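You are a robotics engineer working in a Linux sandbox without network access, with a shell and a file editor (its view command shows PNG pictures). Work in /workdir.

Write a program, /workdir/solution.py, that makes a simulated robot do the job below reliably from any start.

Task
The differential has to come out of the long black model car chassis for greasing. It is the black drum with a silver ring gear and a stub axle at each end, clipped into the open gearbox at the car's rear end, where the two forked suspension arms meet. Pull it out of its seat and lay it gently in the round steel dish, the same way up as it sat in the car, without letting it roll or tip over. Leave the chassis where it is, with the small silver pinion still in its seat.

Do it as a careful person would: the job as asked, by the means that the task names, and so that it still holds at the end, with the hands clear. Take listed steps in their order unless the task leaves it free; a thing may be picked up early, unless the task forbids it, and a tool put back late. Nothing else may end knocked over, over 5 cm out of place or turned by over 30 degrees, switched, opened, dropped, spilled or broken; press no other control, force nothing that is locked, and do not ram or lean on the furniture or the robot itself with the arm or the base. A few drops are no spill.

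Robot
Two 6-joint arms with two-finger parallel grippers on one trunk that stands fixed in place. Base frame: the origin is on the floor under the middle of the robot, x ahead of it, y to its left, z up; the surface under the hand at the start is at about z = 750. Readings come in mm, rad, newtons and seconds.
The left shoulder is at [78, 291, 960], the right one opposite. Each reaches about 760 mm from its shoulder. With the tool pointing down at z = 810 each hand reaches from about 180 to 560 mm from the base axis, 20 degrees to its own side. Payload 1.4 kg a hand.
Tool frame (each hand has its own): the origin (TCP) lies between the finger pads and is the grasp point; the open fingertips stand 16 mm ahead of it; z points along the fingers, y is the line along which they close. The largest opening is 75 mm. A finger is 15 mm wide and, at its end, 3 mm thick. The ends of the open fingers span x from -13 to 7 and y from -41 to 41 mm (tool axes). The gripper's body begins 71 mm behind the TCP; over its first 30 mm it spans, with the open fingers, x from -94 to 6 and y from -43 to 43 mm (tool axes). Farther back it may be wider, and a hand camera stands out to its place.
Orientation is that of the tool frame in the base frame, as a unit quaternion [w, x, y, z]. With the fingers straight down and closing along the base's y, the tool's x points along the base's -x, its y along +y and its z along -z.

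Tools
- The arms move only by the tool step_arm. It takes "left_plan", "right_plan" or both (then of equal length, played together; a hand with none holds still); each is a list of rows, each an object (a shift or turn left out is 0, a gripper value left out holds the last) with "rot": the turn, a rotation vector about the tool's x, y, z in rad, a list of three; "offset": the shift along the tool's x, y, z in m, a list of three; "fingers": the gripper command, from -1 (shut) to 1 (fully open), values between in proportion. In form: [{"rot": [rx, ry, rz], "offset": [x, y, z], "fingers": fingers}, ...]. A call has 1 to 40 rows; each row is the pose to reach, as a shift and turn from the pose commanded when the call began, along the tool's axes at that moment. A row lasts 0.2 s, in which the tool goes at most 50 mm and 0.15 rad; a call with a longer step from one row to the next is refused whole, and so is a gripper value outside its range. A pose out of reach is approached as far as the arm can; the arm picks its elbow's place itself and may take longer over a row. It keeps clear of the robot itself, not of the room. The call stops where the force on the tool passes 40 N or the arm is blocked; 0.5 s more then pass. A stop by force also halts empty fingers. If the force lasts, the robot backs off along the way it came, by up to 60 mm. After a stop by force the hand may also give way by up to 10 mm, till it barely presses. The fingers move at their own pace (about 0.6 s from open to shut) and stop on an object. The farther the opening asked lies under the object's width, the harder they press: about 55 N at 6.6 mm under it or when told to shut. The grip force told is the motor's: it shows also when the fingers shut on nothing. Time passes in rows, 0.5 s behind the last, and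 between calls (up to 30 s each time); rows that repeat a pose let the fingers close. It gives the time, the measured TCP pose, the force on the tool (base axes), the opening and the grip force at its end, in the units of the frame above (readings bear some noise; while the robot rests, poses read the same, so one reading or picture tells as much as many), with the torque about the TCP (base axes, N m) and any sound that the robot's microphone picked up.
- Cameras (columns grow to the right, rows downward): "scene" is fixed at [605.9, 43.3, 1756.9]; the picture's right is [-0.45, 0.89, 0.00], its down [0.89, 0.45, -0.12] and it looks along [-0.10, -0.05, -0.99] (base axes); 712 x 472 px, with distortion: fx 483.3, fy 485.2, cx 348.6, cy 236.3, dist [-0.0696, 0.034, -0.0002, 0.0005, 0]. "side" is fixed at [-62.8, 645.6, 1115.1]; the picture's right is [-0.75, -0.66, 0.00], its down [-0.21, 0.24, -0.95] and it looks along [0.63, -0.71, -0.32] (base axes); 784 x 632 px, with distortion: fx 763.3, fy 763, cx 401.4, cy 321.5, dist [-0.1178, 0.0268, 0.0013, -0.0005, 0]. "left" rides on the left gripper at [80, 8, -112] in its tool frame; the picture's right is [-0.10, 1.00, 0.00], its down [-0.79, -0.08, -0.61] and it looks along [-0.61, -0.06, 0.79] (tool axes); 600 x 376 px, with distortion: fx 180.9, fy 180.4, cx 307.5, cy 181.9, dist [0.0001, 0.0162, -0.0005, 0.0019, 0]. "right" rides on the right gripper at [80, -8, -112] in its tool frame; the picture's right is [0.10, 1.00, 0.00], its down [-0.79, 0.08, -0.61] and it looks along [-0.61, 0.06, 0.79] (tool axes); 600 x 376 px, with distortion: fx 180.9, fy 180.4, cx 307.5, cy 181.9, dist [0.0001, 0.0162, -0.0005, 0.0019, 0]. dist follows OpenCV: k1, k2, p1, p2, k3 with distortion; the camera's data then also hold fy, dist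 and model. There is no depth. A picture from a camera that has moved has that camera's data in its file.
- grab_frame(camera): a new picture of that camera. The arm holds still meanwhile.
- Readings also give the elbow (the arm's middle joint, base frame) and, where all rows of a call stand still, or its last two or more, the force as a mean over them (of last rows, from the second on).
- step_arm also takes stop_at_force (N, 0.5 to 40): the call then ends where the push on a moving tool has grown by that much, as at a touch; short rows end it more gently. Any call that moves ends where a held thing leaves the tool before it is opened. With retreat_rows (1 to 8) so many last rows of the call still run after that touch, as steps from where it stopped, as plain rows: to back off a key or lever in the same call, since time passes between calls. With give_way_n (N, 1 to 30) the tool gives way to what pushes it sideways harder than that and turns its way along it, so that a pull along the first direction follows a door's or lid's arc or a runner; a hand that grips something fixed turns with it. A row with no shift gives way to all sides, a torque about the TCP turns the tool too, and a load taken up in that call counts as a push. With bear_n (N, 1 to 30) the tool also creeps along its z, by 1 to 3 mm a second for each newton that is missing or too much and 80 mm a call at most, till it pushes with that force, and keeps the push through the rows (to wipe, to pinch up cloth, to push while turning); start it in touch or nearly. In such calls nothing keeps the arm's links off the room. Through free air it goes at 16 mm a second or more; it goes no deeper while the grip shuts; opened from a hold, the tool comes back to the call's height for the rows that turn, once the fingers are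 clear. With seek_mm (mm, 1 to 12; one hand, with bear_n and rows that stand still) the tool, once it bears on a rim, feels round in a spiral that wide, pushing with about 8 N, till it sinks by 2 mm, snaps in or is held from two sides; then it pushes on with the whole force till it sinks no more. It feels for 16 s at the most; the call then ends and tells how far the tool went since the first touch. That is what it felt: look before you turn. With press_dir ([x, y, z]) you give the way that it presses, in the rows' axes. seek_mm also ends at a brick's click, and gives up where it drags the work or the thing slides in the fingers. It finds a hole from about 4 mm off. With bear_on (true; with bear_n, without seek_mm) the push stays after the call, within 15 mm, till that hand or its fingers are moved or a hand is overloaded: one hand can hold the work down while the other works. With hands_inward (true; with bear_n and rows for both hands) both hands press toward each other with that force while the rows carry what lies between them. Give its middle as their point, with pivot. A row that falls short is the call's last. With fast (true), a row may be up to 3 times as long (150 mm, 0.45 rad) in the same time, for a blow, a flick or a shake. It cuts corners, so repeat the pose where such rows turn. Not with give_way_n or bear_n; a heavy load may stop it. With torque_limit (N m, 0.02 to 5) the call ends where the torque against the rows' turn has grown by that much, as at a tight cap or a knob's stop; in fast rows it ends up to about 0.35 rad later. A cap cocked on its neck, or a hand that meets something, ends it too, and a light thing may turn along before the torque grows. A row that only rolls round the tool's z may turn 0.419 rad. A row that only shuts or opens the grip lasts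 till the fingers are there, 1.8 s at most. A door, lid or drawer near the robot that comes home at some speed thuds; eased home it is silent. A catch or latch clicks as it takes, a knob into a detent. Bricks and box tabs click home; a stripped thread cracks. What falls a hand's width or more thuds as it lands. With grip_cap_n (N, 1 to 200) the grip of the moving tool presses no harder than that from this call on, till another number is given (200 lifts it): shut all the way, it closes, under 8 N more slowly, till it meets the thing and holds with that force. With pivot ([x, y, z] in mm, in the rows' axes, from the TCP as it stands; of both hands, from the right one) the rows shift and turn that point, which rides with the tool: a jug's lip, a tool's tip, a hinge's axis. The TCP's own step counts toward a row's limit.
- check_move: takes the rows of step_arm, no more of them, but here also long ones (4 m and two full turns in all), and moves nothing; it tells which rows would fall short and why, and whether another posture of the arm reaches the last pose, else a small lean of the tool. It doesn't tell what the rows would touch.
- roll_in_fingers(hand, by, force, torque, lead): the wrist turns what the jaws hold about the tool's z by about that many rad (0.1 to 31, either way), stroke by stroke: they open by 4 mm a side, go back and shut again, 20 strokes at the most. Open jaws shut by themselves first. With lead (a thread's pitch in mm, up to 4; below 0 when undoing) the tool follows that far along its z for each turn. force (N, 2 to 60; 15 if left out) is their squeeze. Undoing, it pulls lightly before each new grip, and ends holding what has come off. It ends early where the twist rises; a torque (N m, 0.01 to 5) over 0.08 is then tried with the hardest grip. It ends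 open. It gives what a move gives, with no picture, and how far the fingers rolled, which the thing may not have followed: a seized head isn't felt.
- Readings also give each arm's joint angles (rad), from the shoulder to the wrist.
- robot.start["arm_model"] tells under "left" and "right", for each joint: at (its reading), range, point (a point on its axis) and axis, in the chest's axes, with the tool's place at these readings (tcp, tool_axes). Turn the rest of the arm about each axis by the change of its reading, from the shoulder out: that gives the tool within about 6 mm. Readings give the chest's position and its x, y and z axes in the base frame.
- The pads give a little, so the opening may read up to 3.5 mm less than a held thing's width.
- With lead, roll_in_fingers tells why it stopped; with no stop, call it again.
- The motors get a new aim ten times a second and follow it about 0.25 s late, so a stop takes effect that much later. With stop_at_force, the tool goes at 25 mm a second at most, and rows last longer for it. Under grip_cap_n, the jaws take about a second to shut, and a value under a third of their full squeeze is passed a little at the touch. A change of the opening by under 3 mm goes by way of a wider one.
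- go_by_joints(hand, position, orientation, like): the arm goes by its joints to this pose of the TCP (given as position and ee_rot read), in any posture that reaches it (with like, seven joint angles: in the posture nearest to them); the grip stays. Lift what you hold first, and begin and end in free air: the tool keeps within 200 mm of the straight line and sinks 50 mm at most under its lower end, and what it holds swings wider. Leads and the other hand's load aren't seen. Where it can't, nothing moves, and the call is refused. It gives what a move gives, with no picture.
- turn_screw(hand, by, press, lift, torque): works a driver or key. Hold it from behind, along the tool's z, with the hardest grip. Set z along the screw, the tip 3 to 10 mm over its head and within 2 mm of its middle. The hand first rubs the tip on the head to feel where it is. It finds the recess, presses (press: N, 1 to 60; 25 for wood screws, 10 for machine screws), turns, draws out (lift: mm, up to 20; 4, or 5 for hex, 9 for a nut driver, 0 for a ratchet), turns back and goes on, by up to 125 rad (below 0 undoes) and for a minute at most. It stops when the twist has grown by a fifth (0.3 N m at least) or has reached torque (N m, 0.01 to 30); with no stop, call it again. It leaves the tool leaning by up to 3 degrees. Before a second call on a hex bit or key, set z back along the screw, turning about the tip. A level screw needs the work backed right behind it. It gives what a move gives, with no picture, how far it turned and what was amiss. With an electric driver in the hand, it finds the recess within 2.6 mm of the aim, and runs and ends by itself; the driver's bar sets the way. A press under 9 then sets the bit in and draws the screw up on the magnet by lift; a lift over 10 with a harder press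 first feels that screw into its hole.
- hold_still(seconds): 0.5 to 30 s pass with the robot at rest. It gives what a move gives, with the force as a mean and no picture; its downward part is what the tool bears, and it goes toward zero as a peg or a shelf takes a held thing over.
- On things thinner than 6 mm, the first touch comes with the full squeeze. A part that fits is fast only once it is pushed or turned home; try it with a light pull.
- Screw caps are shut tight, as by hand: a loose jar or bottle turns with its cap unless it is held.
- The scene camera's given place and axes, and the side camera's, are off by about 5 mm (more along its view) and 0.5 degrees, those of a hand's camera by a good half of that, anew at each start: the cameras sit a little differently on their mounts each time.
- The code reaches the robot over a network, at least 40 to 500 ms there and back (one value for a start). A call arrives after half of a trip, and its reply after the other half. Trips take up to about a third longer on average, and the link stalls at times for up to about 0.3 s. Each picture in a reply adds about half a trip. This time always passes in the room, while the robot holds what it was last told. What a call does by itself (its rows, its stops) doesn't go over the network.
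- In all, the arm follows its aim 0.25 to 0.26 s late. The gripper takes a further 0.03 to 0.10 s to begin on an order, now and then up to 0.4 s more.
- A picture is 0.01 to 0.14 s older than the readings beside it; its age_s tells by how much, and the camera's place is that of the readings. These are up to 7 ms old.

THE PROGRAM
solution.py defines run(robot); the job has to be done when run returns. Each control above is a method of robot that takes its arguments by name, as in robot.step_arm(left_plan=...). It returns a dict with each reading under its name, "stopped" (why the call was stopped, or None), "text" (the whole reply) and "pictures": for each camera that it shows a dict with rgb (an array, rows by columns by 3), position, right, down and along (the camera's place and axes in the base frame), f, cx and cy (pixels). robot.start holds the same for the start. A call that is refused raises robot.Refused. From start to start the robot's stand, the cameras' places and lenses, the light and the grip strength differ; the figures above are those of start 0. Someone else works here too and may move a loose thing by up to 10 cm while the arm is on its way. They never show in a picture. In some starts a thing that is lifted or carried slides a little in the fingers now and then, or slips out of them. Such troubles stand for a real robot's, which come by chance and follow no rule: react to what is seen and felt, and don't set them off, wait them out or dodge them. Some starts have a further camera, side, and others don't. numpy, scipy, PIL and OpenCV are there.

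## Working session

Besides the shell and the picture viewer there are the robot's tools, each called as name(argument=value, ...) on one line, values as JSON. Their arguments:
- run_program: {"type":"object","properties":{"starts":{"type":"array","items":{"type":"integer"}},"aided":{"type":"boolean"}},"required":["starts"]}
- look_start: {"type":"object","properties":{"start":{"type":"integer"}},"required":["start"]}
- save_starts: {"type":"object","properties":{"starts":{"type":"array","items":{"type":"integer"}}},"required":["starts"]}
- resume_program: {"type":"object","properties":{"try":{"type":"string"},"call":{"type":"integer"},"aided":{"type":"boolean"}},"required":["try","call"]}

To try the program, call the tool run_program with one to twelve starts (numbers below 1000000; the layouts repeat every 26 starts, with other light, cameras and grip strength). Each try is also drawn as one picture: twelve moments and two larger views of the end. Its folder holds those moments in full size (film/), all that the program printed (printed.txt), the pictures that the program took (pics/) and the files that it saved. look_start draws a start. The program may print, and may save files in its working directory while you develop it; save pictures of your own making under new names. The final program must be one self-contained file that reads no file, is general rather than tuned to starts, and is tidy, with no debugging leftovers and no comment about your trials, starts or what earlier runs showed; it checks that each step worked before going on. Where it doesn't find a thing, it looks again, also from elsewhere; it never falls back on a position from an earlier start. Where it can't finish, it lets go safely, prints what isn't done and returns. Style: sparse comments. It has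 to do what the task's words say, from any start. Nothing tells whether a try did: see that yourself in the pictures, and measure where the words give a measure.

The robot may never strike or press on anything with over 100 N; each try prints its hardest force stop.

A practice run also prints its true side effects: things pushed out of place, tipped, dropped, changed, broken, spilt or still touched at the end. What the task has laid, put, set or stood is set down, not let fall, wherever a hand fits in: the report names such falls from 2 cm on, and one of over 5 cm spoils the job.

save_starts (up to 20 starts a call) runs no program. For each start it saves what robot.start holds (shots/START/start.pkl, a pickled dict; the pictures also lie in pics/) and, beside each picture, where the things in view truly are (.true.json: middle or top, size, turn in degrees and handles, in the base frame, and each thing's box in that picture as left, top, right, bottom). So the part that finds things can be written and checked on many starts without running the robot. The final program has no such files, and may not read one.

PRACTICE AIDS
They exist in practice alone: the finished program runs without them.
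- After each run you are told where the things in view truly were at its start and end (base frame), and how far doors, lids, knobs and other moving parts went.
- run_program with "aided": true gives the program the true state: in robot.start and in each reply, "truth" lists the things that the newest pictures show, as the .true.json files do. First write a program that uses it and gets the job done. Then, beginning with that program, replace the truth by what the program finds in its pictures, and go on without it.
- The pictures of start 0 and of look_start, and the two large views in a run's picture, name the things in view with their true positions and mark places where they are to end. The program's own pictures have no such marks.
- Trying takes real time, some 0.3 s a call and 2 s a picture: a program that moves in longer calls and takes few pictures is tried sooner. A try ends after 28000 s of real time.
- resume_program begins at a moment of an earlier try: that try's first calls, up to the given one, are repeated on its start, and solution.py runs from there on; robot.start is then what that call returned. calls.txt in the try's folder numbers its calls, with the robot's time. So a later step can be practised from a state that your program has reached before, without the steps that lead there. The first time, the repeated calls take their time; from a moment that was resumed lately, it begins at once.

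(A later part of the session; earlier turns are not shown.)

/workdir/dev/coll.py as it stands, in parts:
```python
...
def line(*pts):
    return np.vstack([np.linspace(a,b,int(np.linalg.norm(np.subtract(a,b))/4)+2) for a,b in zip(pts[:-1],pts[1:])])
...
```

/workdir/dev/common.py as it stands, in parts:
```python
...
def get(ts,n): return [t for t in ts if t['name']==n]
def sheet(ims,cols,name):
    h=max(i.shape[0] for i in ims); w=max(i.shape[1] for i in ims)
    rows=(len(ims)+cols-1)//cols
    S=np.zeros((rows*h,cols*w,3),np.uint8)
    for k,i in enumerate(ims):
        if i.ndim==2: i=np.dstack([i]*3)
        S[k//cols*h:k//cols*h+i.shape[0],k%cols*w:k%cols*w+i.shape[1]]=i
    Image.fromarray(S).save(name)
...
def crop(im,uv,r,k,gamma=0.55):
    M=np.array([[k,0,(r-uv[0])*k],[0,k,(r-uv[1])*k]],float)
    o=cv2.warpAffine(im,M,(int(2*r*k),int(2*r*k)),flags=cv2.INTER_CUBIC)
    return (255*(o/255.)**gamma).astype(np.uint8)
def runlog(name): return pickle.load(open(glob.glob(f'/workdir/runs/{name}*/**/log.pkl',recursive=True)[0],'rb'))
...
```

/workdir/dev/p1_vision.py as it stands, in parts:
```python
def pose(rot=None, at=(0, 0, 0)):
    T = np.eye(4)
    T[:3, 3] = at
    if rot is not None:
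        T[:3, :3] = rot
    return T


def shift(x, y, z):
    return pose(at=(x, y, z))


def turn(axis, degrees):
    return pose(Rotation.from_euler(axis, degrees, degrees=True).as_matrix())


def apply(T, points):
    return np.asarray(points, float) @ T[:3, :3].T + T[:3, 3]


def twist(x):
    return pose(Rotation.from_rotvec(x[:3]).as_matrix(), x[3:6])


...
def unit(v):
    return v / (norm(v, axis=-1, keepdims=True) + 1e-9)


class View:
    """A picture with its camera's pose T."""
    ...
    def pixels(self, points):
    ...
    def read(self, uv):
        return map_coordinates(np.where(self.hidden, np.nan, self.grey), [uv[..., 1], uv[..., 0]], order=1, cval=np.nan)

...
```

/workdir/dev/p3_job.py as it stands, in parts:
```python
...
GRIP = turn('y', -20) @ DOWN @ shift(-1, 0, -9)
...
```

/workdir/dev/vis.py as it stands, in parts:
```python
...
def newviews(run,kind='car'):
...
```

```bash
cd /workdir/dev; cat vis.py; cat summ.py; cat probe.py; cat t.py; ls ../runs; cat ../runs/016_start12/calls.txt | tail -30; cat ../runs/016_start12/notes.txt | tail -20
```

```text
from common import *
import time
exec(open('/workdir/dev/p0_head.py').read()+open('/workdir/dev/p1_vision.py').read())
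np.set_printoptions(suppress=True,precision=1,linewidth=170)
def show(v,T,M,inl=None,r=90,k=3):
    uv,n=outline(v,T,M); c=np.median(uv,0); o=crop(v.lens['rgb'],c,r,k,0.7).copy()
    for i,p in enumerate((uv-c+r)*k):
        if abs(p).max()<3000: cv2.circle(o,tuple(int(a*16) for a in p),16,(0,255,0) if inl is None or inl[i] else (255,0,0),-1,cv2.LINE_AA,4)
    return o
a=np.arange(0,360,3)*np.pi/180
RIM=np.c_[RIM_RADIUS*np.cos(a),RIM_RADIUS*np.sin(a),0*a,np.sin(a),-np.cos(a),0*a,0*a]
CAR=edge_points(np.load('/workdir/dev/S1.npy'))
def looks(name):
    """(note, view) pairs"""
    L=runlog(name); out=[]; last=None
    for e in L:
        if e['kind']=='grab_frame': last=e
        if e['kind']=='note' and 'T' in e: out.append((e,View(last['reply']['pictures'][last['args']['camera']])))
    return out
def full(v,T,M,inl=None,k=1.5):
    o=cv2.resize((255*(v.lens['rgb']/255.)**.7).astype(np.uint8),None,fx=k,fy=k,interpolation=cv2.INTER_CUBIC)
    uv,n=outline(v,T,M)
    if inl is None:
        q,ok=(faint_edges if M is RIM else dark_edges)(v,uv,n,2); inl=ok&(norm(q-uv,axis=1)<1)
    for i,p in enumerate((uv+.5)*k-.5):
        if abs(p).max()<3000: cv2.circle(o,tuple(int(a*16) for a in p),14,(0,255,0) if inl[i] else (255,0,0),-1,cv2.LINE_AA,4)
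    return o
FE=np.load('/workdir/dev/fingers.npy')
def qp(r,side):
    w,x,y,z=r[side+'_ee_rot']; return pose(Rotation.from_quat([x,y,z,w]).as_matrix(),r[side+'_position'])
def mask(v,mount,gap,side):
    m=[1,1 if side=='left' else -1,1]
    for c,sg in zip(FE,(-1,1)): v.hide(apply(inv(mount),(c+[0,sg*gap/2,0])*m))
    v.hide(apply(inv(mount),list(product((-94,6),(-55,55),(-62,-100)))))
    return v
def oldviews():
    out=[]
    for run in ('005_start0','007_start0'):
        for e in runlog(run):
            if e['kind']=='pic' and 'T' in e and e['tag']!='up':
                v=mask(View(e['reply']['pictures'][e['cam']]),e['mount'],e['arm'][e['cam']+'_finger_gap'],e['cam']); out.append((run+e['tag'],e['cam'],v,e['T']))
    return out
def newviews(run,kind='car'):
    out=[]
    for e in runlog(run):
        if e['kind'] in('start','step_arm'): rd=e['reply']
        if e['kind']=='grab_frame': last=e
        if e['kind']=='note' and 'T' in e and e['a'][0]==kind:
            cam=last['args']['camera']; out.append((run,cam,mask(View(last['reply']['pictures'][cam]),e['mount'],rd[cam+'_finger_gap'],cam),e['T']))
    return out
from vis import *
import sys,os,re
def key(p): return [int(x) for x in re.findall(r'\d+',os.path.basename(p))]
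for d in sorted(sum((glob.glob('/workdir/runs/%s*'%a) for a in sys.argv[1:]),[]),key=key):
    L=pickle.load(open(d+'/log.pkl','rb')); ts=[e['reply']['truth'] for e in L if 'truth' in e.get('reply',{})]
    def lastof(n):
        for t in ts[::-1]:
            if get(t,n): return get(t,n)[0]
    N=[e['a'] for e in L if e['kind']=='note']
    g=[a for a in N if a[0]=='GRIP']; df=[a for a in N if a[0]=='diff']
    o=os.path.basename(d)+' t=%d'%[e['reply']['clock'] for e in L if e['kind']=='step_arm'][-1]
    if g: o+=' grip %s'%g[0][2][3:]
    if ts:
        D,S,C=lastof('differential'),lastof('steel parts dish'),lastof('crown gear'); S0=get(ts[0],'steel parts dish')[0]
        o+=' diff-dish %s yaw %d tilt %d gear %.0f dishmoved %s'%(np.subtract(D['centre'],S['centre']).astype(int),D['yaw'],D['tilt'],C['now'],np.subtract(S['centre'],S0['centre']).astype(int)[:2])
    print(o,[a[1] for a in N if a[0]=='yaw'],'low',[(a[1].round(1).item(),a[2]) for a in N if a[0]=='lower'][-1:],'last',df and (int(df[-1][1]),df[-1][2][2:5]),open(d+'/printed.txt').read().strip()[:90])
import numpy as np, pickle
from numpy.linalg import inv
from scipy.spatial.transform import Rotation
def pose(rot=None, at=(0,0,0)):
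    T=np.eye(4); T[:3,3]=at
    if rot is not None: T[:3,:3]=rot
    return T
def shift(x,y,z): return pose(at=(x,y,z))
def turn(a,d): return pose(Rotation.from_euler(a,d,degrees=True).as_matrix())
def untwist(T): return np.r_[Rotation.from_matrix(T[:3,:3]).as_rotvec(),T[:3,3]]
def twist(x): return pose(Rotation.from_rotvec(x[:3]).as_matrix(),x[3:6])
DOWN=turn('y',180)
def qp(r,side):
    w,x,y,z=r[side+'_ee_rot']; return pose(Rotation.from_quat([x,y,z,w]).as_matrix(),r[side+'_position'])
def rows(aim,poses,g=None):
    out=[]
    for T in poses:
        x=untwist(inv(aim)@T); out.append({'rot':x[:3].tolist(),'offset':(x[3:]/1000).tolist()})
        if g is not None: out[-1]['fingers']=g
    return out
def tr(r): return [(t['name'][:5],t['centre'],t.get('tilt'),t.get('now')) for t in r.get('truth',[]) if t['name'] in('differential','crown gear')]
from vis import *
(_,_,v,T),=newviews('016_start14')
L=runlog('016_start14'); seat=shift(392,24,782)
e=[e for e in L if e['kind']=='note' and 'T' in e][0]
near=inv(v.T)@seat
ims=[full(v,near,CAR),full(v,T,CAR)]
for span in (20,30,40):
    t=time.time(); S=snap(v,near,CAR,span); U,a=best_fit(v,S,CAR,dark_edges,(7,5,3,2),[.1]*3+[30]*3)
    print(span,a.sum(),untwist(inv(near)@U)*([57.3]*3+[1]*3),time.time()-t)
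ims.append(full(v,U,CAR,a))
sheet(ims,2,'a.png')
002_start0
003_start0
003_start1
003_start2
003_start3
004_start2
005_start0
006_start1
007_start0
008_start1
008_start2
009_start1
009_start2
010_start0
010_start1
011_start0
012_start1
013_start0
014_start1
014_start2
014_start3
014_start4
015_start10
015_start11
015_start12
015_start5
015_start6
015_start7
015_start8
015_start9
016_start12
016_start13
016_start14
016_start15
016_start16
016_start17
016_start18
016_start19
016_start20
016_start7
017_start13
018_start13
019_start13
35 42.4 s grab_frame
36 44.6 s step_arm
37 46.9 s step_arm
38 47.1 s grab_frame
39 49.0 s step_arm
40 50.6 s step_arm
41 52.2 s step_arm
42 53.7 s step_arm
43 55.3 s step_arm
44 57.0 s step_arm
45 59.0 s step_arm
46 60.8 s step_arm
47 62.4 s step_arm
48 64.0 s step_arm
49 64.3 s grab_frame
50 65.9 s step_arm
51 68.7 s step_arm
52 69.0 s check_move
53 69.3 s check_move
54 69.6 s check_move
55 69.9 s check_move
56 74.7 s step_arm
57 75.0 s grab_frame
58 76.6 s step_arm
59 76.9 s grab_frame
60 81.4 s step_arm
61 83.0 s step_arm
62 83.3 s grab_frame
63 83.8 s grab_frame
64 84.2 s grab_frame
28.6 car left near 200 [-2.5, 1.3, 21.8] [0.0, -0.0, -0.1, -0.6, -1.0, 0.2] 
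30.5 car left near 201 [-0.4, -0.4, 19.9] [0.1, 0.1, -0.0, 0.0, -0.2, -0.2] 
32.4 car left near 193 [-2.5, 1.2, 13.8] [0.0, -0.1, -0.0, -0.3, -0.2, -0.1] 
34.3 car left near 184 [-2.7, 0.0, 9.3] [0.0, -0.1, -0.0, 0.4, -0.1, 0.2] 
36.9 car left near 195 [-2.7, 1.2, 9.2] [-0.1, 0.1, 0.2, 0.4, -1.2, 0.1] 
36.9 GRIP 61.4 [0.4, -0.1, -0.2, -0.6, 1.3, 0.4] 
36.9 again 0.75 [0.0, 0.0, 0.0, 4.0, 0.0, 0.0] 
40.1 car right near 150 [-60.8, -26.2, 30.2] [-0.3, 0.1, 0.0, -0.7, -1.8, 1.3] 
42.0 car right near 131 [-47.5, -7.5, 20.6] [0.1, -0.1, 0.1, 0.4, -0.4, -0.9] 
46.9 car right near 131 [-46.8, -7.3, 5.9] [0.3, 0.5, -0.1, -3.2, -1.1, -2.9] 
46.9 PRESS [-0.9, 0.2, -0.1, 0.8, 0.4, -5.8] 
49.0 pull -0.1 
50.6 pull -0.0 
52.2 !! ['heard: pop'] None 
52.2 pull 0.3 
53.7 pull 2.5 
55.3 pull 6.6 
64.0 car left near 230 [0.9, -3.4, 44.1] [-0.2, -0.1, 0.2, -2.0, 2.9, 0.2] 
68.7 yaw -60 
74.7 !! [] stopped in row 21 (left hand): the held thing left the tool; the commanded pose is now the measured one 
```

```bash
cd /workdir/dev; cat common.py; cat > t.py <<'E'
from vis import *
ims=[]
for run in ('014_start4','016_start12','016_start19'):
    L=runlog(run); G=[e for e in L if e['kind']=='grab_frame']
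    k=[i for i,e in enumerate(L) if e['kind']=='step_arm' and e['reply']['stopped']][0]
    print(run,L[k]['reply']['text'][:900])
    print([ (e['args']['camera']) for e in L[k:] if e['kind']=='grab_frame'])
    for e in L[k:]:
        if e['kind']=='grab_frame':
            cam=e['args']['camera']; v=View(e['reply']['pictures'][cam]); D=get(e['reply']['truth'],'differential')
            if not D: print('no truth',cam); continue
            D=D[0]; uv=v.pixels(apply(inv(v.T),D['centre'])); print(cam,D['centre'],D['yaw'],D['tilt'],uv)
            ims.append(crop(v.lens['rgb'],uv,60,3,.7))
sheet(ims,5,'a.png')
E
python3 t.py
```

```text
import pickle, json, glob, numpy as np, cv2
from PIL import Image
def load(i): return pickle.load(open(f'/workdir/shots/{i}/start.pkl','rb'))
def truth(i):
    d={}
    for f in sorted(glob.glob(f'/workdir/shots/{i}/pics/*.true.json')):
        for t in json.load(open(f))['things']:
            d.setdefault((t['name'],tuple(t['centre'])),t)
    return list(d.values())
def get(ts,n): return [t for t in ts if t['name']==n]
def sheet(ims,cols,name):
    h=max(i.shape[0] for i in ims); w=max(i.shape[1] for i in ims)
    rows=(len(ims)+cols-1)//cols
    S=np.zeros((rows*h,cols*w,3),np.uint8)
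    for k,i in enumerate(ims):
        if i.ndim==2: i=np.dstack([i]*3)
        S[k//cols*h:k//cols*h+i.shape[0],k%cols*w:k%cols*w+i.shape[1]]=i
    Image.fromarray(S).save(name)
def project(c,P):
    P=np.atleast_2d(np.asarray(P,float))-np.asarray(c['position'])
    z=P@np.asarray(c['along']); x=P@np.asarray(c['right'])/z; y=P@np.asarray(c['down'])/z
    k1,k2,p1,p2,k3=c['dist']; r=x*x+y*y; g=1+k1*r+k2*r*r+k3*r**3
    xd=x*g+2*p1*x*y+p2*(r+2*x*x); yd=y*g+p1*(r+2*y*y)+2*p2*x*y
    return np.stack([c['f']*xd+c['cx'],c['fy']*yd+c['cy']],-1)
def crop(im,uv,r,k,gamma=0.55):
    M=np.array([[k,0,(r-uv[0])*k],[0,k,(r-uv[1])*k]],float)
    o=cv2.warpAffine(im,M,(int(2*r*k),int(2*r*k)),flags=cv2.INTER_CUBIC)
    return (255*(o/255.)**gamma).astype(np.uint8)
def runlog(name): return pickle.load(open(glob.glob(f'/workdir/runs/{name}*/**/log.pkl',recursive=True)[0],'rb'))
def zoom(im,x0,y0,x1,y1,k,gamma=0.6,grid=20):
    M=np.array([[k,0,-x0*k],[0,k,-y0*k]],float)
    o=cv2.warpAffine(im,M,(int((x1-x0)*k),int((y1-y0)*k)),flags=cv2.INTER_CUBIC)
    o=(255*(o/255.)**gamma).astype(np.uint8)
    if grid:
        for x in range(-(-x0//grid)*grid,x1,grid):
            cv2.line(o,(int((x-x0)*k),0),(int((x-x0)*k),8),(255,0,0),1); cv2.putText(o,str(x),(int((x-x0)*k)+2,20),0,0.4,(255,0,0),1)
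        for y in range(-(-y0//grid)*grid,y1,grid):
            cv2.line(o,(0,int((y-y0)*k)),(8,int((y-y0)*k)),(255,0,0),1); cv2.putText(o,str(y),(10,int((y-y0)*k)+4),0,0.4,(255,0,0),1)
    return o
014_start4 clock: 66.4
left_position: [330.9, 108.7, 838.4]
left_ee_rot: [0.194, 0.284, 0.936, -0.069]
left_ft_force: [-1.3, 0.9, -0.3]
left_ft_torque: [0.01, 0.03, -0.03]
left_finger_gap: 0.0
left_grip_force: 38.7
left_joint angles: [0.606, 0.183, 0.0, 2.232, 0.312, 1.559, 0.021]
left_elbow: [115.9, 260.7, 1220.2]
right_position: [268.9, -199.6, 880.8]
right_ee_rot: [0.0, 0.5, 0.866, 0.001]
right_ft_force: [-0.2, 0.2, -0.5]
right_ft_torque: [0.01, -0.05, -0.03]
right_finger_gap: 0.0
right_grip_force: 38.8
right_joint angles: [0.264, -0.044, 0.0, 2.274, 0.909, 1.569, 1.311]
right_elbow: [68.2, -298.0, 1223.9]
left joints allow a turn about the tool's z of: [2.094, -2.094]
chest position: [0.1, -0.2, 960.0]
chest axes: [[1.0, 0.0, 0.0], [0.0, 1.0, 0.0], [0.0, 0.0, 1.0]]
stopped in row 10 (left hand): the held thing left the tool; the commanded pose is now the measured one
[]
016_start12 clock: 74.7
left_position: [310.3, 165.2, 824.7]
left_ee_rot: [0.119, 0.357, 0.924, -0.064]
left_ft_force: [-2.0, 2.1, 0.8]
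left_ft_torque: [-0.02, -0.01, -0.01]
left_finger_gap: 0.0
left_grip_force: 46.1
left_joint angles: [0.473, 0.169, 0.0, 2.288, 0.433, 1.47, -0.251]
left_elbow: [117.0, 271.0, 1220.1]
right_position: [268.8, -198.8, 882.1]
right_ee_rot: [-0.001, 0.5, 0.866, 0.002]
right_ft_force: [-0.1, 1.4, 0.6]
right_ft_torque: [0.0, -0.04, 0.02]
right_finger_gap: 0.0
right_grip_force: 40.6
right_joint angles: [0.264, -0.047, 0.0, 2.272, 0.913, 1.566, 1.311]
right_elbow: [67.0, -297.9, 1223.9]
left joints allow a turn about the tool's z of: [1.92, -2.443]
chest position: [-0.0, -0.1, 959.9]
chest axes: [[1.0, 0.0, 0.0], [0.0, 1.0, 0.0], [0.0, 0.0, 1.0]]
stopped in row 21 (left hand): the held thing left the tool; the commanded pose is now the measured one
['left', 'left', 'left', 'scene', 'side']
left [304.0, 102.0, 764.0] -129.0 18 [267.1 157.6]
left [304.0, 102.0, 764.0] -129.0 18 [271.3 138.3]
left [304.0, 102.0, 764.0] -129.0 18 [  52.8 -326. ]
scene [304.0, 102.0, 764.0] -129.0 18 [387. 176.]
side [304.0, 102.0, 764.0] -129.0 18 [259.9 433.4]
016_start19 clock: 74.0
left_position: [372.0, 121.9, 831.9]
left_ee_rot: [0.184, -0.032, 0.982, -0.014]
left_ft_force: [-4.7, 4.0, -1.0]
left_ft_torque: [-0.08, -0.05, -0.06]
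left_finger_gap: 0.0
left_grip_force: 42.9
left_joint angles: [0.532, 0.326, 0.0, 2.061, 0.424, 1.744, 0.571]
left_elbow: [150.0, 246.9, 1210.0]
right_position: [268.0, -199.0, 880.6]
right_ee_rot: [0.001, 0.501, 0.866, 0.005]
right_ft_force: [-0.8, -0.2, 0.4]
right_ft_torque: [0.02, 0.02, 0.03]
right_finger_gap: 0.0
right_grip_force: 37.3
right_joint angles: [0.264, -0.052, 0.0, 2.283, 0.902, 1.566, 1.312]
right_elbow: [65.9, -297.9, 1224.1]
left joints allow a turn about the tool's z of: [2.793, -1.396]
chest position: [0.2, -0.0, 960.2]
chest axes: [[1.0, 0.0, 0.0], [0.0, 1.0, 0.0], [0.0, 0.0, 1.0]]
stopped in row 18 (left hand): the held thing left the tool; the commanded pose is now the measured one
['left', 'left', 'left', 'scene', 'side']
left [277.0, 66.0, 764.0] -19.0 151 [189.1 -43.4]
left [277.0, 66.0, 764.0] -19.0 152 [207.5 -54.6]
left [277.0, 66.0, 764.0] -19.0 152 [ -66.2 -375.7]
scene [277.0, 66.0, 764.0] -19.0 152 [344.  140.9]
side [277.0, 66.0, 764.0] -19.0 152 [212.1 394.9]
```

View /workdir/dev/a.png

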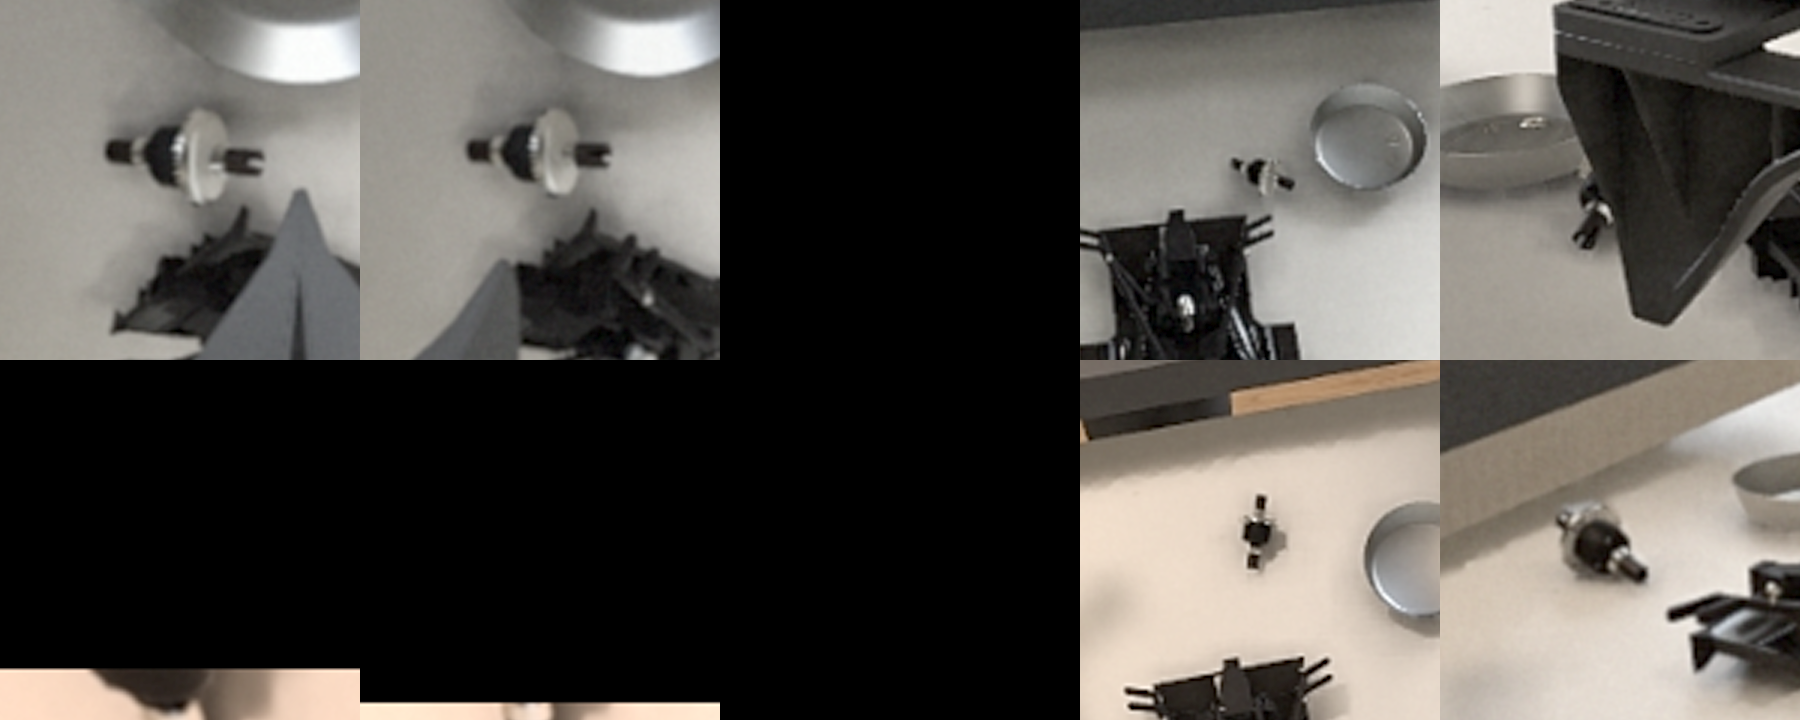

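```bash
cd /workdir/dev; cat > t.py <<'E'
from vis import *
for run in ('016_start12','016_start19'):
    L=runlog(run); G=[e for e in L if e['kind']=='grab_frame']
    for t in G[-2]['reply']['truth']: 
        if run[-1]=='2' or t['name'] in ('differential','crown gear'): print(t)
print([t for t in L[0]['reply']['truth'] if t['name'] in ('differential','crown gear')])
print(L[0]['reply'].keys()); print([e['reply'].keys() for e in L if e['kind']=='step_arm'][0])
E
python3 t.py
```

```text
{'name': 'model car chassis', 'centre': [591.0, 21.0, 766.0], 'size': [185.0, 508.0, 32.0], 'yaw': -90.0, 'tilt': 0, 'foot_top_z': [750.0, 782.0]}
{'name': 'steel parts dish', 'centre': [280.0, 200.0, 760.0], 'size': [104.0, 101.0, 21.0], 'yaw': -90.0, 'tilt': 0, 'foot_top_z': [750.0, 771.0]}
{'name': 'steel washer', 'centre': [277.0, 226.0, 755.0], 'size': [11.0, 13.0, 1.0], 'yaw': -50.0, 'tilt': 0, 'foot_top_z': [754.0, 755.0]}
{'name': 'steel washer', 'centre': [298.0, 222.0, 755.0], 'size': [11.0, 13.0, 1.0], 'yaw': -90.0, 'tilt': 0, 'foot_top_z': [754.0, 755.0]}
{'name': 'small screwdriver', 'centre': [486.0, 364.0, 758.0], 'size': [148.0, 19.0, 17.0], 'yaw': 7.0, 'tilt': 0, 'foot_top_z': [750.0, 767.0]}
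{'name': '3 mm silver hex key', 'centre': [462.0, 409.0, 751.0], 'size': [65.0, 23.0, 3.0], 'yaw': -10.0, 'tilt': 0, 'foot_top_z': [750.0, 753.0]}
{'name': 'right suspension arm', 'centre': [401.0, -29.0, 779.0], 'handles': [[358.0, -64.0, 786.0]], 'moves': 'turns', 'axis': [-1.0, -0.04, -0.02], 'pivot': [417.0, -1.0, 769.0], 'now': -0.0, 'shut_open': [0.0, 22.0]}
{'name': 'crown gear', 'centre': [306.0, 105.0, 765.0], 'handles': [[302.0, 100.0, 775.0]], 'moves': 'turns', 'axis': [-0.6, -0.74, -0.29], 'pivot': [304.0, 102.0, 764.0], 'now': 5.4, 'shut_open': [0.0, 360.0]}
{'name': 'differential', 'centre': [304.0, 102.0, 764.0], 'size': [36.0, 12.0, 12.0], 'yaw': -129.0, 'tilt': 18, 'foot_top_z': [753.0, 775.0]}
{'name': 'drive shaft', 'centre': [478.0, -340.0, 753.0], 'size': [64.0, 10.0, 6.0], 'yaw': -94.0, 'tilt': 0, 'foot_top_z': [750.0, 756.0]}
{'name': 'hub carrier', 'centre': [418.0, -414.0, 766.0], 'size': [20.0, 46.0, 33.0], 'yaw': -70.0, 'tilt': 0, 'foot_top_z': [750.0, 783.0]}
{'name': 'pinion shaft', 'centre': [430.0, 21.0, 782.0], 'moves': 'turns', 'axis': [1.0, 0.0, 0.0], 'pivot': [447.0, 21.0, 782.0], 'now': 8.1, 'shut_open': [0.0, 360.0]}
{'name': 'pinion in its bearings', 'centre': [431.0, 21.0, 782.0], 'size': [11.0, 9.0, 11.0], 'yaw': -90.0, 'tilt': 0, 'foot_top_z': [776.0, 788.0]}
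{'name': 'drive shaft', 'centre': [500.0, -340.0, 753.0], 'size': [64.0, 10.0, 6.0], 'yaw': -84.0, 'tilt': 0, 'foot_top_z': [750.0, 756.0]}
{'name': 'white cap', 'centre': [560.0, 311.0, 758.0], 'size': [9.0, 10.0, 17.0], 'yaw': 39.0, 'tilt': 86, 'foot_top_z': [752.0, 765.0]}
{'name': 'art brush', 'centre': [515.0, 480.0, 755.0], 'size': [180.0, 9.0, 10.0], 'yaw': 2.0, 'tilt': 0, 'foot_top_z': [750.0, 760.0]}
{'name': 'crown gear', 'centre': [275.0, 67.0, 765.0], 'handles': [[273.0, 63.0, 753.0]], 'moves': 'turns', 'axis': [0.91, -0.31, -0.29], 'pivot': [277.0, 66.0, 764.0], 'now': 4.8, 'shut_open': [0.0, 360.0]}
{'name': 'differential', 'centre': [277.0, 66.0, 764.0], 'size': [36.0, 12.0, 12.0], 'yaw': -19.0, 'tilt': 152, 'foot_top_z': [752.0, 776.0]}
[{'name': 'differential', 'centre': [456.0, 22.0, 782.0], 'size': [36.0, 12.0, 12.0], 'yaw': -90.0, 'tilt': 0, 'foot_top_z': [776.0, 788.0]}, {'name': 'crown gear', 'centre': [456.0, 25.0, 782.0], 'handles': [[456.0, 22.0, 794.0]], 'moves': 'turns', 'axis': [0.0, -1.0, 0.0], 'pivot': [456.0, 22.0, 782.0], 'now': -0.0, 'shut_open': [0.0, 360.0]}]
dict_keys(['stopped', 'text', 'clock', 'left_position', 'left_ee_rot', 'left_ft_force', 'left_ft_torque', 'left_finger_gap', 'left_grip_force', 'left_joint angles', 'left_elbow', 'right_position', 'right_ee_rot', 'right_ft_force', 'right_ft_torque', 'right_finger_gap', 'right_grip_force', 'right_joint angles', 'right_elbow', 'chest position', 'chest axes', 'truth', 'pictures', 'arm_model'])
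dict_keys(['stopped', 'text', 'clock', 'left_position', 'left_ee_rot', 'left_ft_force', 'left_ft_torque', 'left_finger_gap', 'left_grip_force', 'left_joint angles', 'left_elbow', 'right_position', 'right_ee_rot', 'right_ft_force', 'right_ft_torque', 'right_finger_gap', 'right_grip_force', 'right_joint angles', 'right_elbow', "left joints allow a turn about the tool's z of", 'chest position', 'chest axes', 'truth', 'pictures'])
```

```bash
cd /workdir/dev; cat >> vis.py <<'E'
def true_diff(truth):
    g=get(truth,'crown gear')
    if not g: return None
    g=g[0]; y=-unit(np.array(g['axis'])); z=np.subtract(g['handles'][0],g['pivot']); z=unit(z-y*(z@y))
    return pose(np.c_[np.cross(y,z),y,z],g['pivot'])
E
cat > t.py <<'E'
from vis import *
ims=[]
V=newviews('019_start13','diff'); print(len(V))
W=[newviews('016_start%d'%s,'diff') for s in (7,15,17,20)]
for _,_,v,T in V[::max(1,len(V)//6)][:6]+[w[-1] for w in W]+[w[1] for w in W[:2]]:
    uv=v.pixels(T[:3,3]); ims.append(crop(v.lens['rgb'],uv,55,4,.7))
sheet(ims,4,'a.png')
E
python3 t.py
```

```text
28
```

View /workdir/dev/a.png

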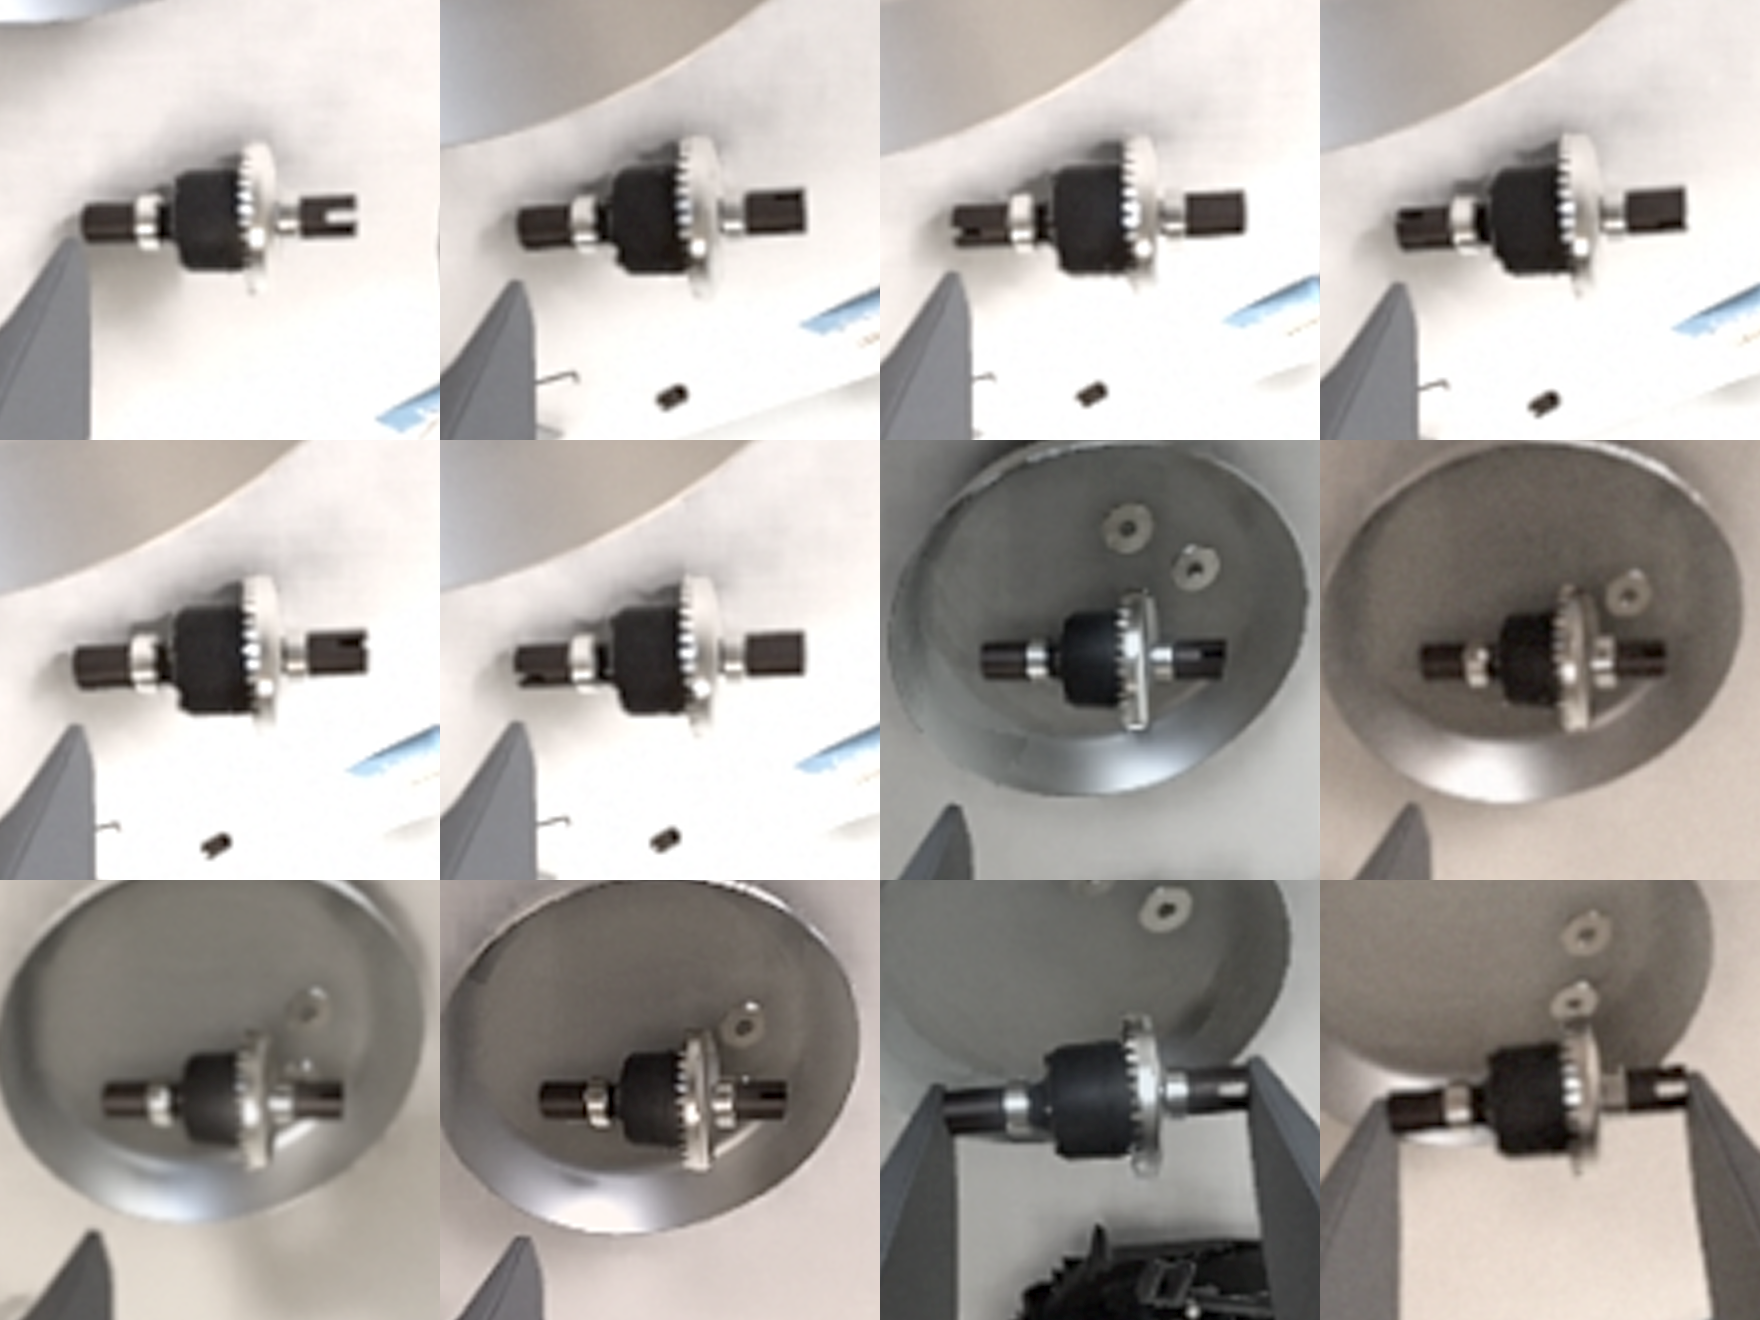

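```bash
cd /workdir/dev; cat > difffn.py <<'E'
def differential_marks():
    """Where dark meets bright on the differential, as rows of: the place (along the axle, across,
    toward the eye), the way to the bright side (along, across), and whether that needs a dark ground."""
    rows = []
    for s in (-1, 1):
        rows += [(y, 4.5 * s, 0, 0, s, 0) for y in (-28, -24.5, -21, 21, 24.5, 28)]
        rows += [(y, 11.3 * s, 0, 0, s, 0) for y in (-7, -4, -1, 2)] + [(-9.5, 8.5 * s, 0, -1, 0, 0)]
        rows += [(30.5 * s, x, 0, s, 0, 0) for x in (-3, -2.5, 2.5, 3)]
        rows += [(18.3 * s, x, 4, -s, 0, 0) for x in (-2.5, -1, 1, 2.5)]
        rows += [(-13, x * s, 4.5, -1, 0, 0) for x in (1, 3)]
        rows += [(5.5, x * s, np.sqrt(14 ** 2 - x ** 2), 1, 0, 0) for x in (1.5, 4.5, 7, 9.5)]
        rows += [(8, 17 * s, 0, 0, -s, 1), (5.5, 14 * s, 9, 1, 0, 1), (11, 13 * s, 9, -1, 0, 1), (11.5, 9 * s, 12, -1, 0, 1)]
        rows += [(y, 5.5 * s, 0, 0, -s, 1) for y in (-15.5, 15.5)]
    return np.array(rows)


def likeness(view, middles, axles, reach):
    """How well the picture shows a differential at each of these places (camera frame)."""
    marks = differential_marks()
    across = unit(np.cross(axles, middles))
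    axes = np.stack([axles, across, np.cross(axles, across)], 1)
    way = reach * np.c_[marks[:, 3:5], np.zeros(len(marks))]
    dark, bright = [view.read(view.pixels(middles[:, None] + (marks[:, :3] + s * way) @ axes)) for s in (-1, 1)]
    contrast = np.nan_to_num((bright - dark) / (bright + dark + 0.05 * view.white))
    return np.tanh(2.5 * np.where(marks[:, 5], np.maximum(contrast, 0), contrast)).mean(1)


def fit_differential(view, guess, slack, swing):
    """The middle and axle of a differential within about slack mm and swing rad of a guess, and their likeness."""
    near, random = inv(view.T) @ guess, np.random.default_rng(0)
    spread, count = np.repeat([slack, swing], 3), int(2000 + 1500 * slack * min(swing, 1))
    swarm = random.normal(size=(count, 6))
    for reach, jitter in ((2.5, 2), (2.2, 1.2), (1.8, 0.7), (1.4, 0.4), (1.2, 0.25), (1.2, 0)):
        middles, axles = near[:3, 3] + swarm[:, :3] * slack, unit(near[:3, 1] + swarm[:, 3:] * swing)
        swarm[:, 3:] = (axles - near[:3, 1]) / swing
        score = likeness(view, middles, axles, reach)
        order = np.argsort(0.003 * (swarm ** 2).sum(1) - score)
        swarm = np.repeat(swarm[order[:100]], 30, 0) + random.normal(size=(3000, 6)) * jitter * np.repeat([1, 0.04], 3) / spread
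    best = order[:20]
    return apply(view.T, middles[best].mean(0)), view.T[:3, :3] @ unit(axles[best].mean(0)), score[order[0]]
E
cat > t.py <<'E'
from vis import *
exec(open('difffn.py').read())
V=newviews('019_start13','diff')[::3]
for s in (7,13,15,16,17,18,20): w=newviews('016_start%d'%s,'diff'); V+=[w[0],w[-2],w[-1]]
rng=np.random.default_rng(1)
for r,_,v,T in V:
    G=v.T@T; t=time.time(); o=[]
    for slack,swing in ((4,.1),(15,3)):
        g=shift(*rng.normal(size=3)*slack*.8)@G@turn('z',rng.normal()*swing*50)
        m,a,sc=fit_differential(v,g,slack,swing)
        o+=[apply(inv(G),m),(G[:3,:3].T@a)[[0,2]]*57.3,round(sc,2)]
    print(r[-7:],*o,round(time.time()-t,1))
E
python3 t.py
```

```text
start13 [ 1.  -0.4 -0.8] [ 0.2 -0.4] 0.72 [ 1.4 -0.4 -1.2] [-0.4  0.2] 0.72 0.5
start13 [-0.5  0.   0.9] [ 0.2 -1.7] 0.75 [-0.5  0.   1.1] [ 0.4 -1.8] 0.75 0.4
start13 [-1.   0.2  4.1] [ 0.3 -0.3] 0.73 [-2.   0.2  7.3] [ 0.4 -1.6] 0.73 0.4
start13 [-1.5 -1.   6.3] [ 0.4 -1.7] 0.73 [-2.1 -0.7  8.8] [ 0.6 -1.6] 0.73 0.4
start13 [ 1.4 -0.  -0.7] [-1.3  0.9] 0.76 [ 2.1 -0.1 -1. ] [-0.6  0.5] 0.76 0.4
start13 [-0.9 -0.5  3.5] [ 1.3 -2.3] 0.75 [-1.2 -0.4  4.5] [ 1.1 -2. ] 0.75 0.4
start13 [-1.   0.2  4. ] [ 0.3 -1.7] 0.73 [-1.2  0.1  4.7] [ 0.3 -2. ] 0.73 0.4
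start13 [-0.9 -0.5  4.2] [ 0.1 -1.2] 0.72 [-1.2 -0.5  5.4] [ 0.4 -2.9] 0.72 0.4
start13 [ 1.8  0.1 -0.8] [-0.3  0.6] 0.76 [-1.3  0.   0.7] [ 3.6 -1.1] 0.72 0.4
start13 [-1.2 -0.8  4.5] [-0.2  0.1] 0.73 [-1.5 -0.7  5.3] [ 0.2 -0.2] 0.73 0.4
_start7 [ 3.1 -1.2 -2.4] [ 5.  -3.1] 0.58 [ 3.  -1.3 -2.3] [ 5.  -3.1] 0.58 0.4
_start7 [ 1.3 -1.3 -1. ] [ 6.  -5.7] 0.61 [ 1.  -1.3 -0.8] [ 7.1 -6.2] 0.6 0.4
_start7 [ 1.6 -0.1 -1.9] [ 3.  -3.3] 0.73 [ 2.1 -0.3 -2.4] [ 3.5 -3.8] 0.73 0.4
start13 [ 5.3 -1.3 -4.3] [ 2.4 -2.2] 0.59 [ 7.6 -1.1 -5.9] [ 0.7 -1.4] 0.58 0.4
start13 [ 2.3 -0.7 -1.7] [ 1.1 -1.1] 0.61 [ 3.5 -1.  -2.5] [ 2.6 -2.3] 0.61 0.4
start13 [ 3.7 -0.6 -4.1] [ 2.5 -2.8] 0.74 [ 8.8 -2.3 -9.8] [ 3.2 -3.2] 0.68 0.4
start15 [ 4.1 -1.2 -3.3] [ 1.3 -2.1] 0.6 [ 5.  -1.3 -4. ] [ 2.1 -2.3] 0.6 0.5
start15 [ 3.8 -1.  -2.7] [ 3.5 -3. ] 0.65 [ 3.8 -1.  -2.6] [ 3.3 -3. ] 0.65 0.4
start15 [ 2.1 -0.3 -2.2] [ 1.3 -1.7] 0.74 [ 2.3 -0.3 -2.5] [ 1.5 -2. ] 0.74 0.4
start16 [ 4.1 -0.8 -3.3] [ 0.2 -0. ] 0.58 [ 6.6 -1.2 -5.3] [ 2.2 -1.6] 0.57 0.4
start16 [ 3.1  0.2 -2.2] [ 5.9 -5.2] 0.62 [ 0.7  0.5 -0.3] [ 4.1 -4. ] 0.61 0.4
start16 [ 2.  -0.2 -2.4] [ 2.5 -3. ] 0.69 [ 2.8 -0.4 -3.1] [ 2.6 -2.9] 0.68 0.4
start17 [ 4.7 -0.8 -3.6] [ 0.8 -1.2] 0.6 [11.2 -1.6 -9. ] [ 2.2 -2.4] 0.56 0.4
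start17 [ 6.9 -2.1 -4.7] [ 4.9 -3.1] 0.61 [ 3.6 -2.4 -2.3] [ 8.7 -5.5] 0.6 0.4
start17 [ 3.7 -0.7 -4. ] [ 3.8 -4.7] 0.66 [ 3.6 -0.7 -3.9] [ 3.6 -4.7] 0.66 0.4
start18 [ 3.7 -0.9 -3.1] [ 2.3 -2.1] 0.58 [ 5.1 -1.2 -4. ] [ 3.6 -2.9] 0.58 0.4
start18 [ 2.2 -1.  -1.5] [ 5.1 -4.2] 0.61 [ 2.6 -1.  -1.8] [ 5.2 -4.5] 0.61 0.5
start18 [ 1.7  0.4 -1.8] [ 4.8 -5.5] 0.66 [ 1.9  0.3 -2.1] [ 5.5 -6.5] 0.66 0.4
start20 [ 4.5 -1.1 -3.8] [ 1.9 -2.6] 0.62 [ 6.5 -1.4 -5.2] [ 4.8 -5. ] 0.61 0.4
start20 [ 4.9 -0.9 -3.5] [ 3.8 -3.5] 0.69 [ 5.9 -0.2 -4.5] [-3.6  2.7] 0.6 0.4
start20 [ 2.7 -0.3 -2.8] [ 3.1 -3.1] 0.76 [ 4.1 -0.8 -4.4] [ 4.  -4.3] 0.77 0.4
```

```bash
cd /workdir/dev; cat > diffdata.py <<'E'
from vis import *
DOWN=turn('y',180); GRIP=turn('y',-20)@DOWN@shift(-1,0,-9)
def fmtinv(f): return twist(np.array(f)/([57.3]*3+[1]*3))
def collect():
    hand=[];seat=[]
    for s in (7,12,13,15,16,17,18,19,20):
        r='016_start%d'%s; L=runlog(r)
        for e in L:
            if e['kind']=='note' and e['a'][0]=='GRIP': held=fmtinv(e['a'][2])@GRIP
        mount=[e['mount'] for e in L if e['kind']=='note' and e['a'][:2]==('car','left')][0]
        w=newviews(r,'diff')[:-1]
        H=inv(held); H[:3,:3]=np.eye(3); H[1,3]=0
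        hand+=[(r,v,inv(mount)@H) for _,_,v,T in w[:3]]
        seat+=[(r,v,T) for _,c,v,T in newviews(r,'car') if c=='left'][:-2][::2]
    return hand,seat
E
cat > t.py <<'E'
from diffdata import *
hand,seat=collect()
ys,ss=np.arange(-36,36,.1),np.arange(-22,22,.1)
ims=[]
for S in (hand,seat):
    A=[]
    for r,v,T in S:
        c,a=T[:3,3],T[:3,1]; t=unit(np.cross(a,c)); Y,X=np.meshgrid(ys,ss)
        P=c+Y[...,None]*a+X[...,None]*t
        A.append(v.read(v.pixels(P))/v.white)
    m=np.nan_to_num(np.nanmedian(A,0)); im=np.dstack([(255*np.clip(m,0,1)**.6).astype(np.uint8)]*3).copy()
    for y in range(-35,36,5): cv2.line(im,(int((y+36)*10),0),(int((y+36)*10),20 if y%10==0 else 10),(255,0,0),1)
    for s in range(-20,21,5): cv2.line(im,(0,int((s+22)*10)),(20 if s%10==0 else 10,int((s+22)*10)),(255,0,0),1)
    ims.append(im); print(len(S),[ (np.degrees(np.arcsin(unit(T[:3,3])@T[:3,1]))).round(1).item() for _,_,T in S][:5])
sheet(ims,2,'a.png')
E
python3 t.py 2>&1 | grep -v Warn
```

```text
  m=np.nan_to_num(np.nanmedian(A,0)); im=np.dstack([(255*np.clip(m,0,1)**.6).astype(np.uint8)]*3).copy()
21 [-0.6, -0.6, -0.6, -2.3, -2.3]
32 [1.8, -0.4, -0.7, -0.7, -2.4]
```

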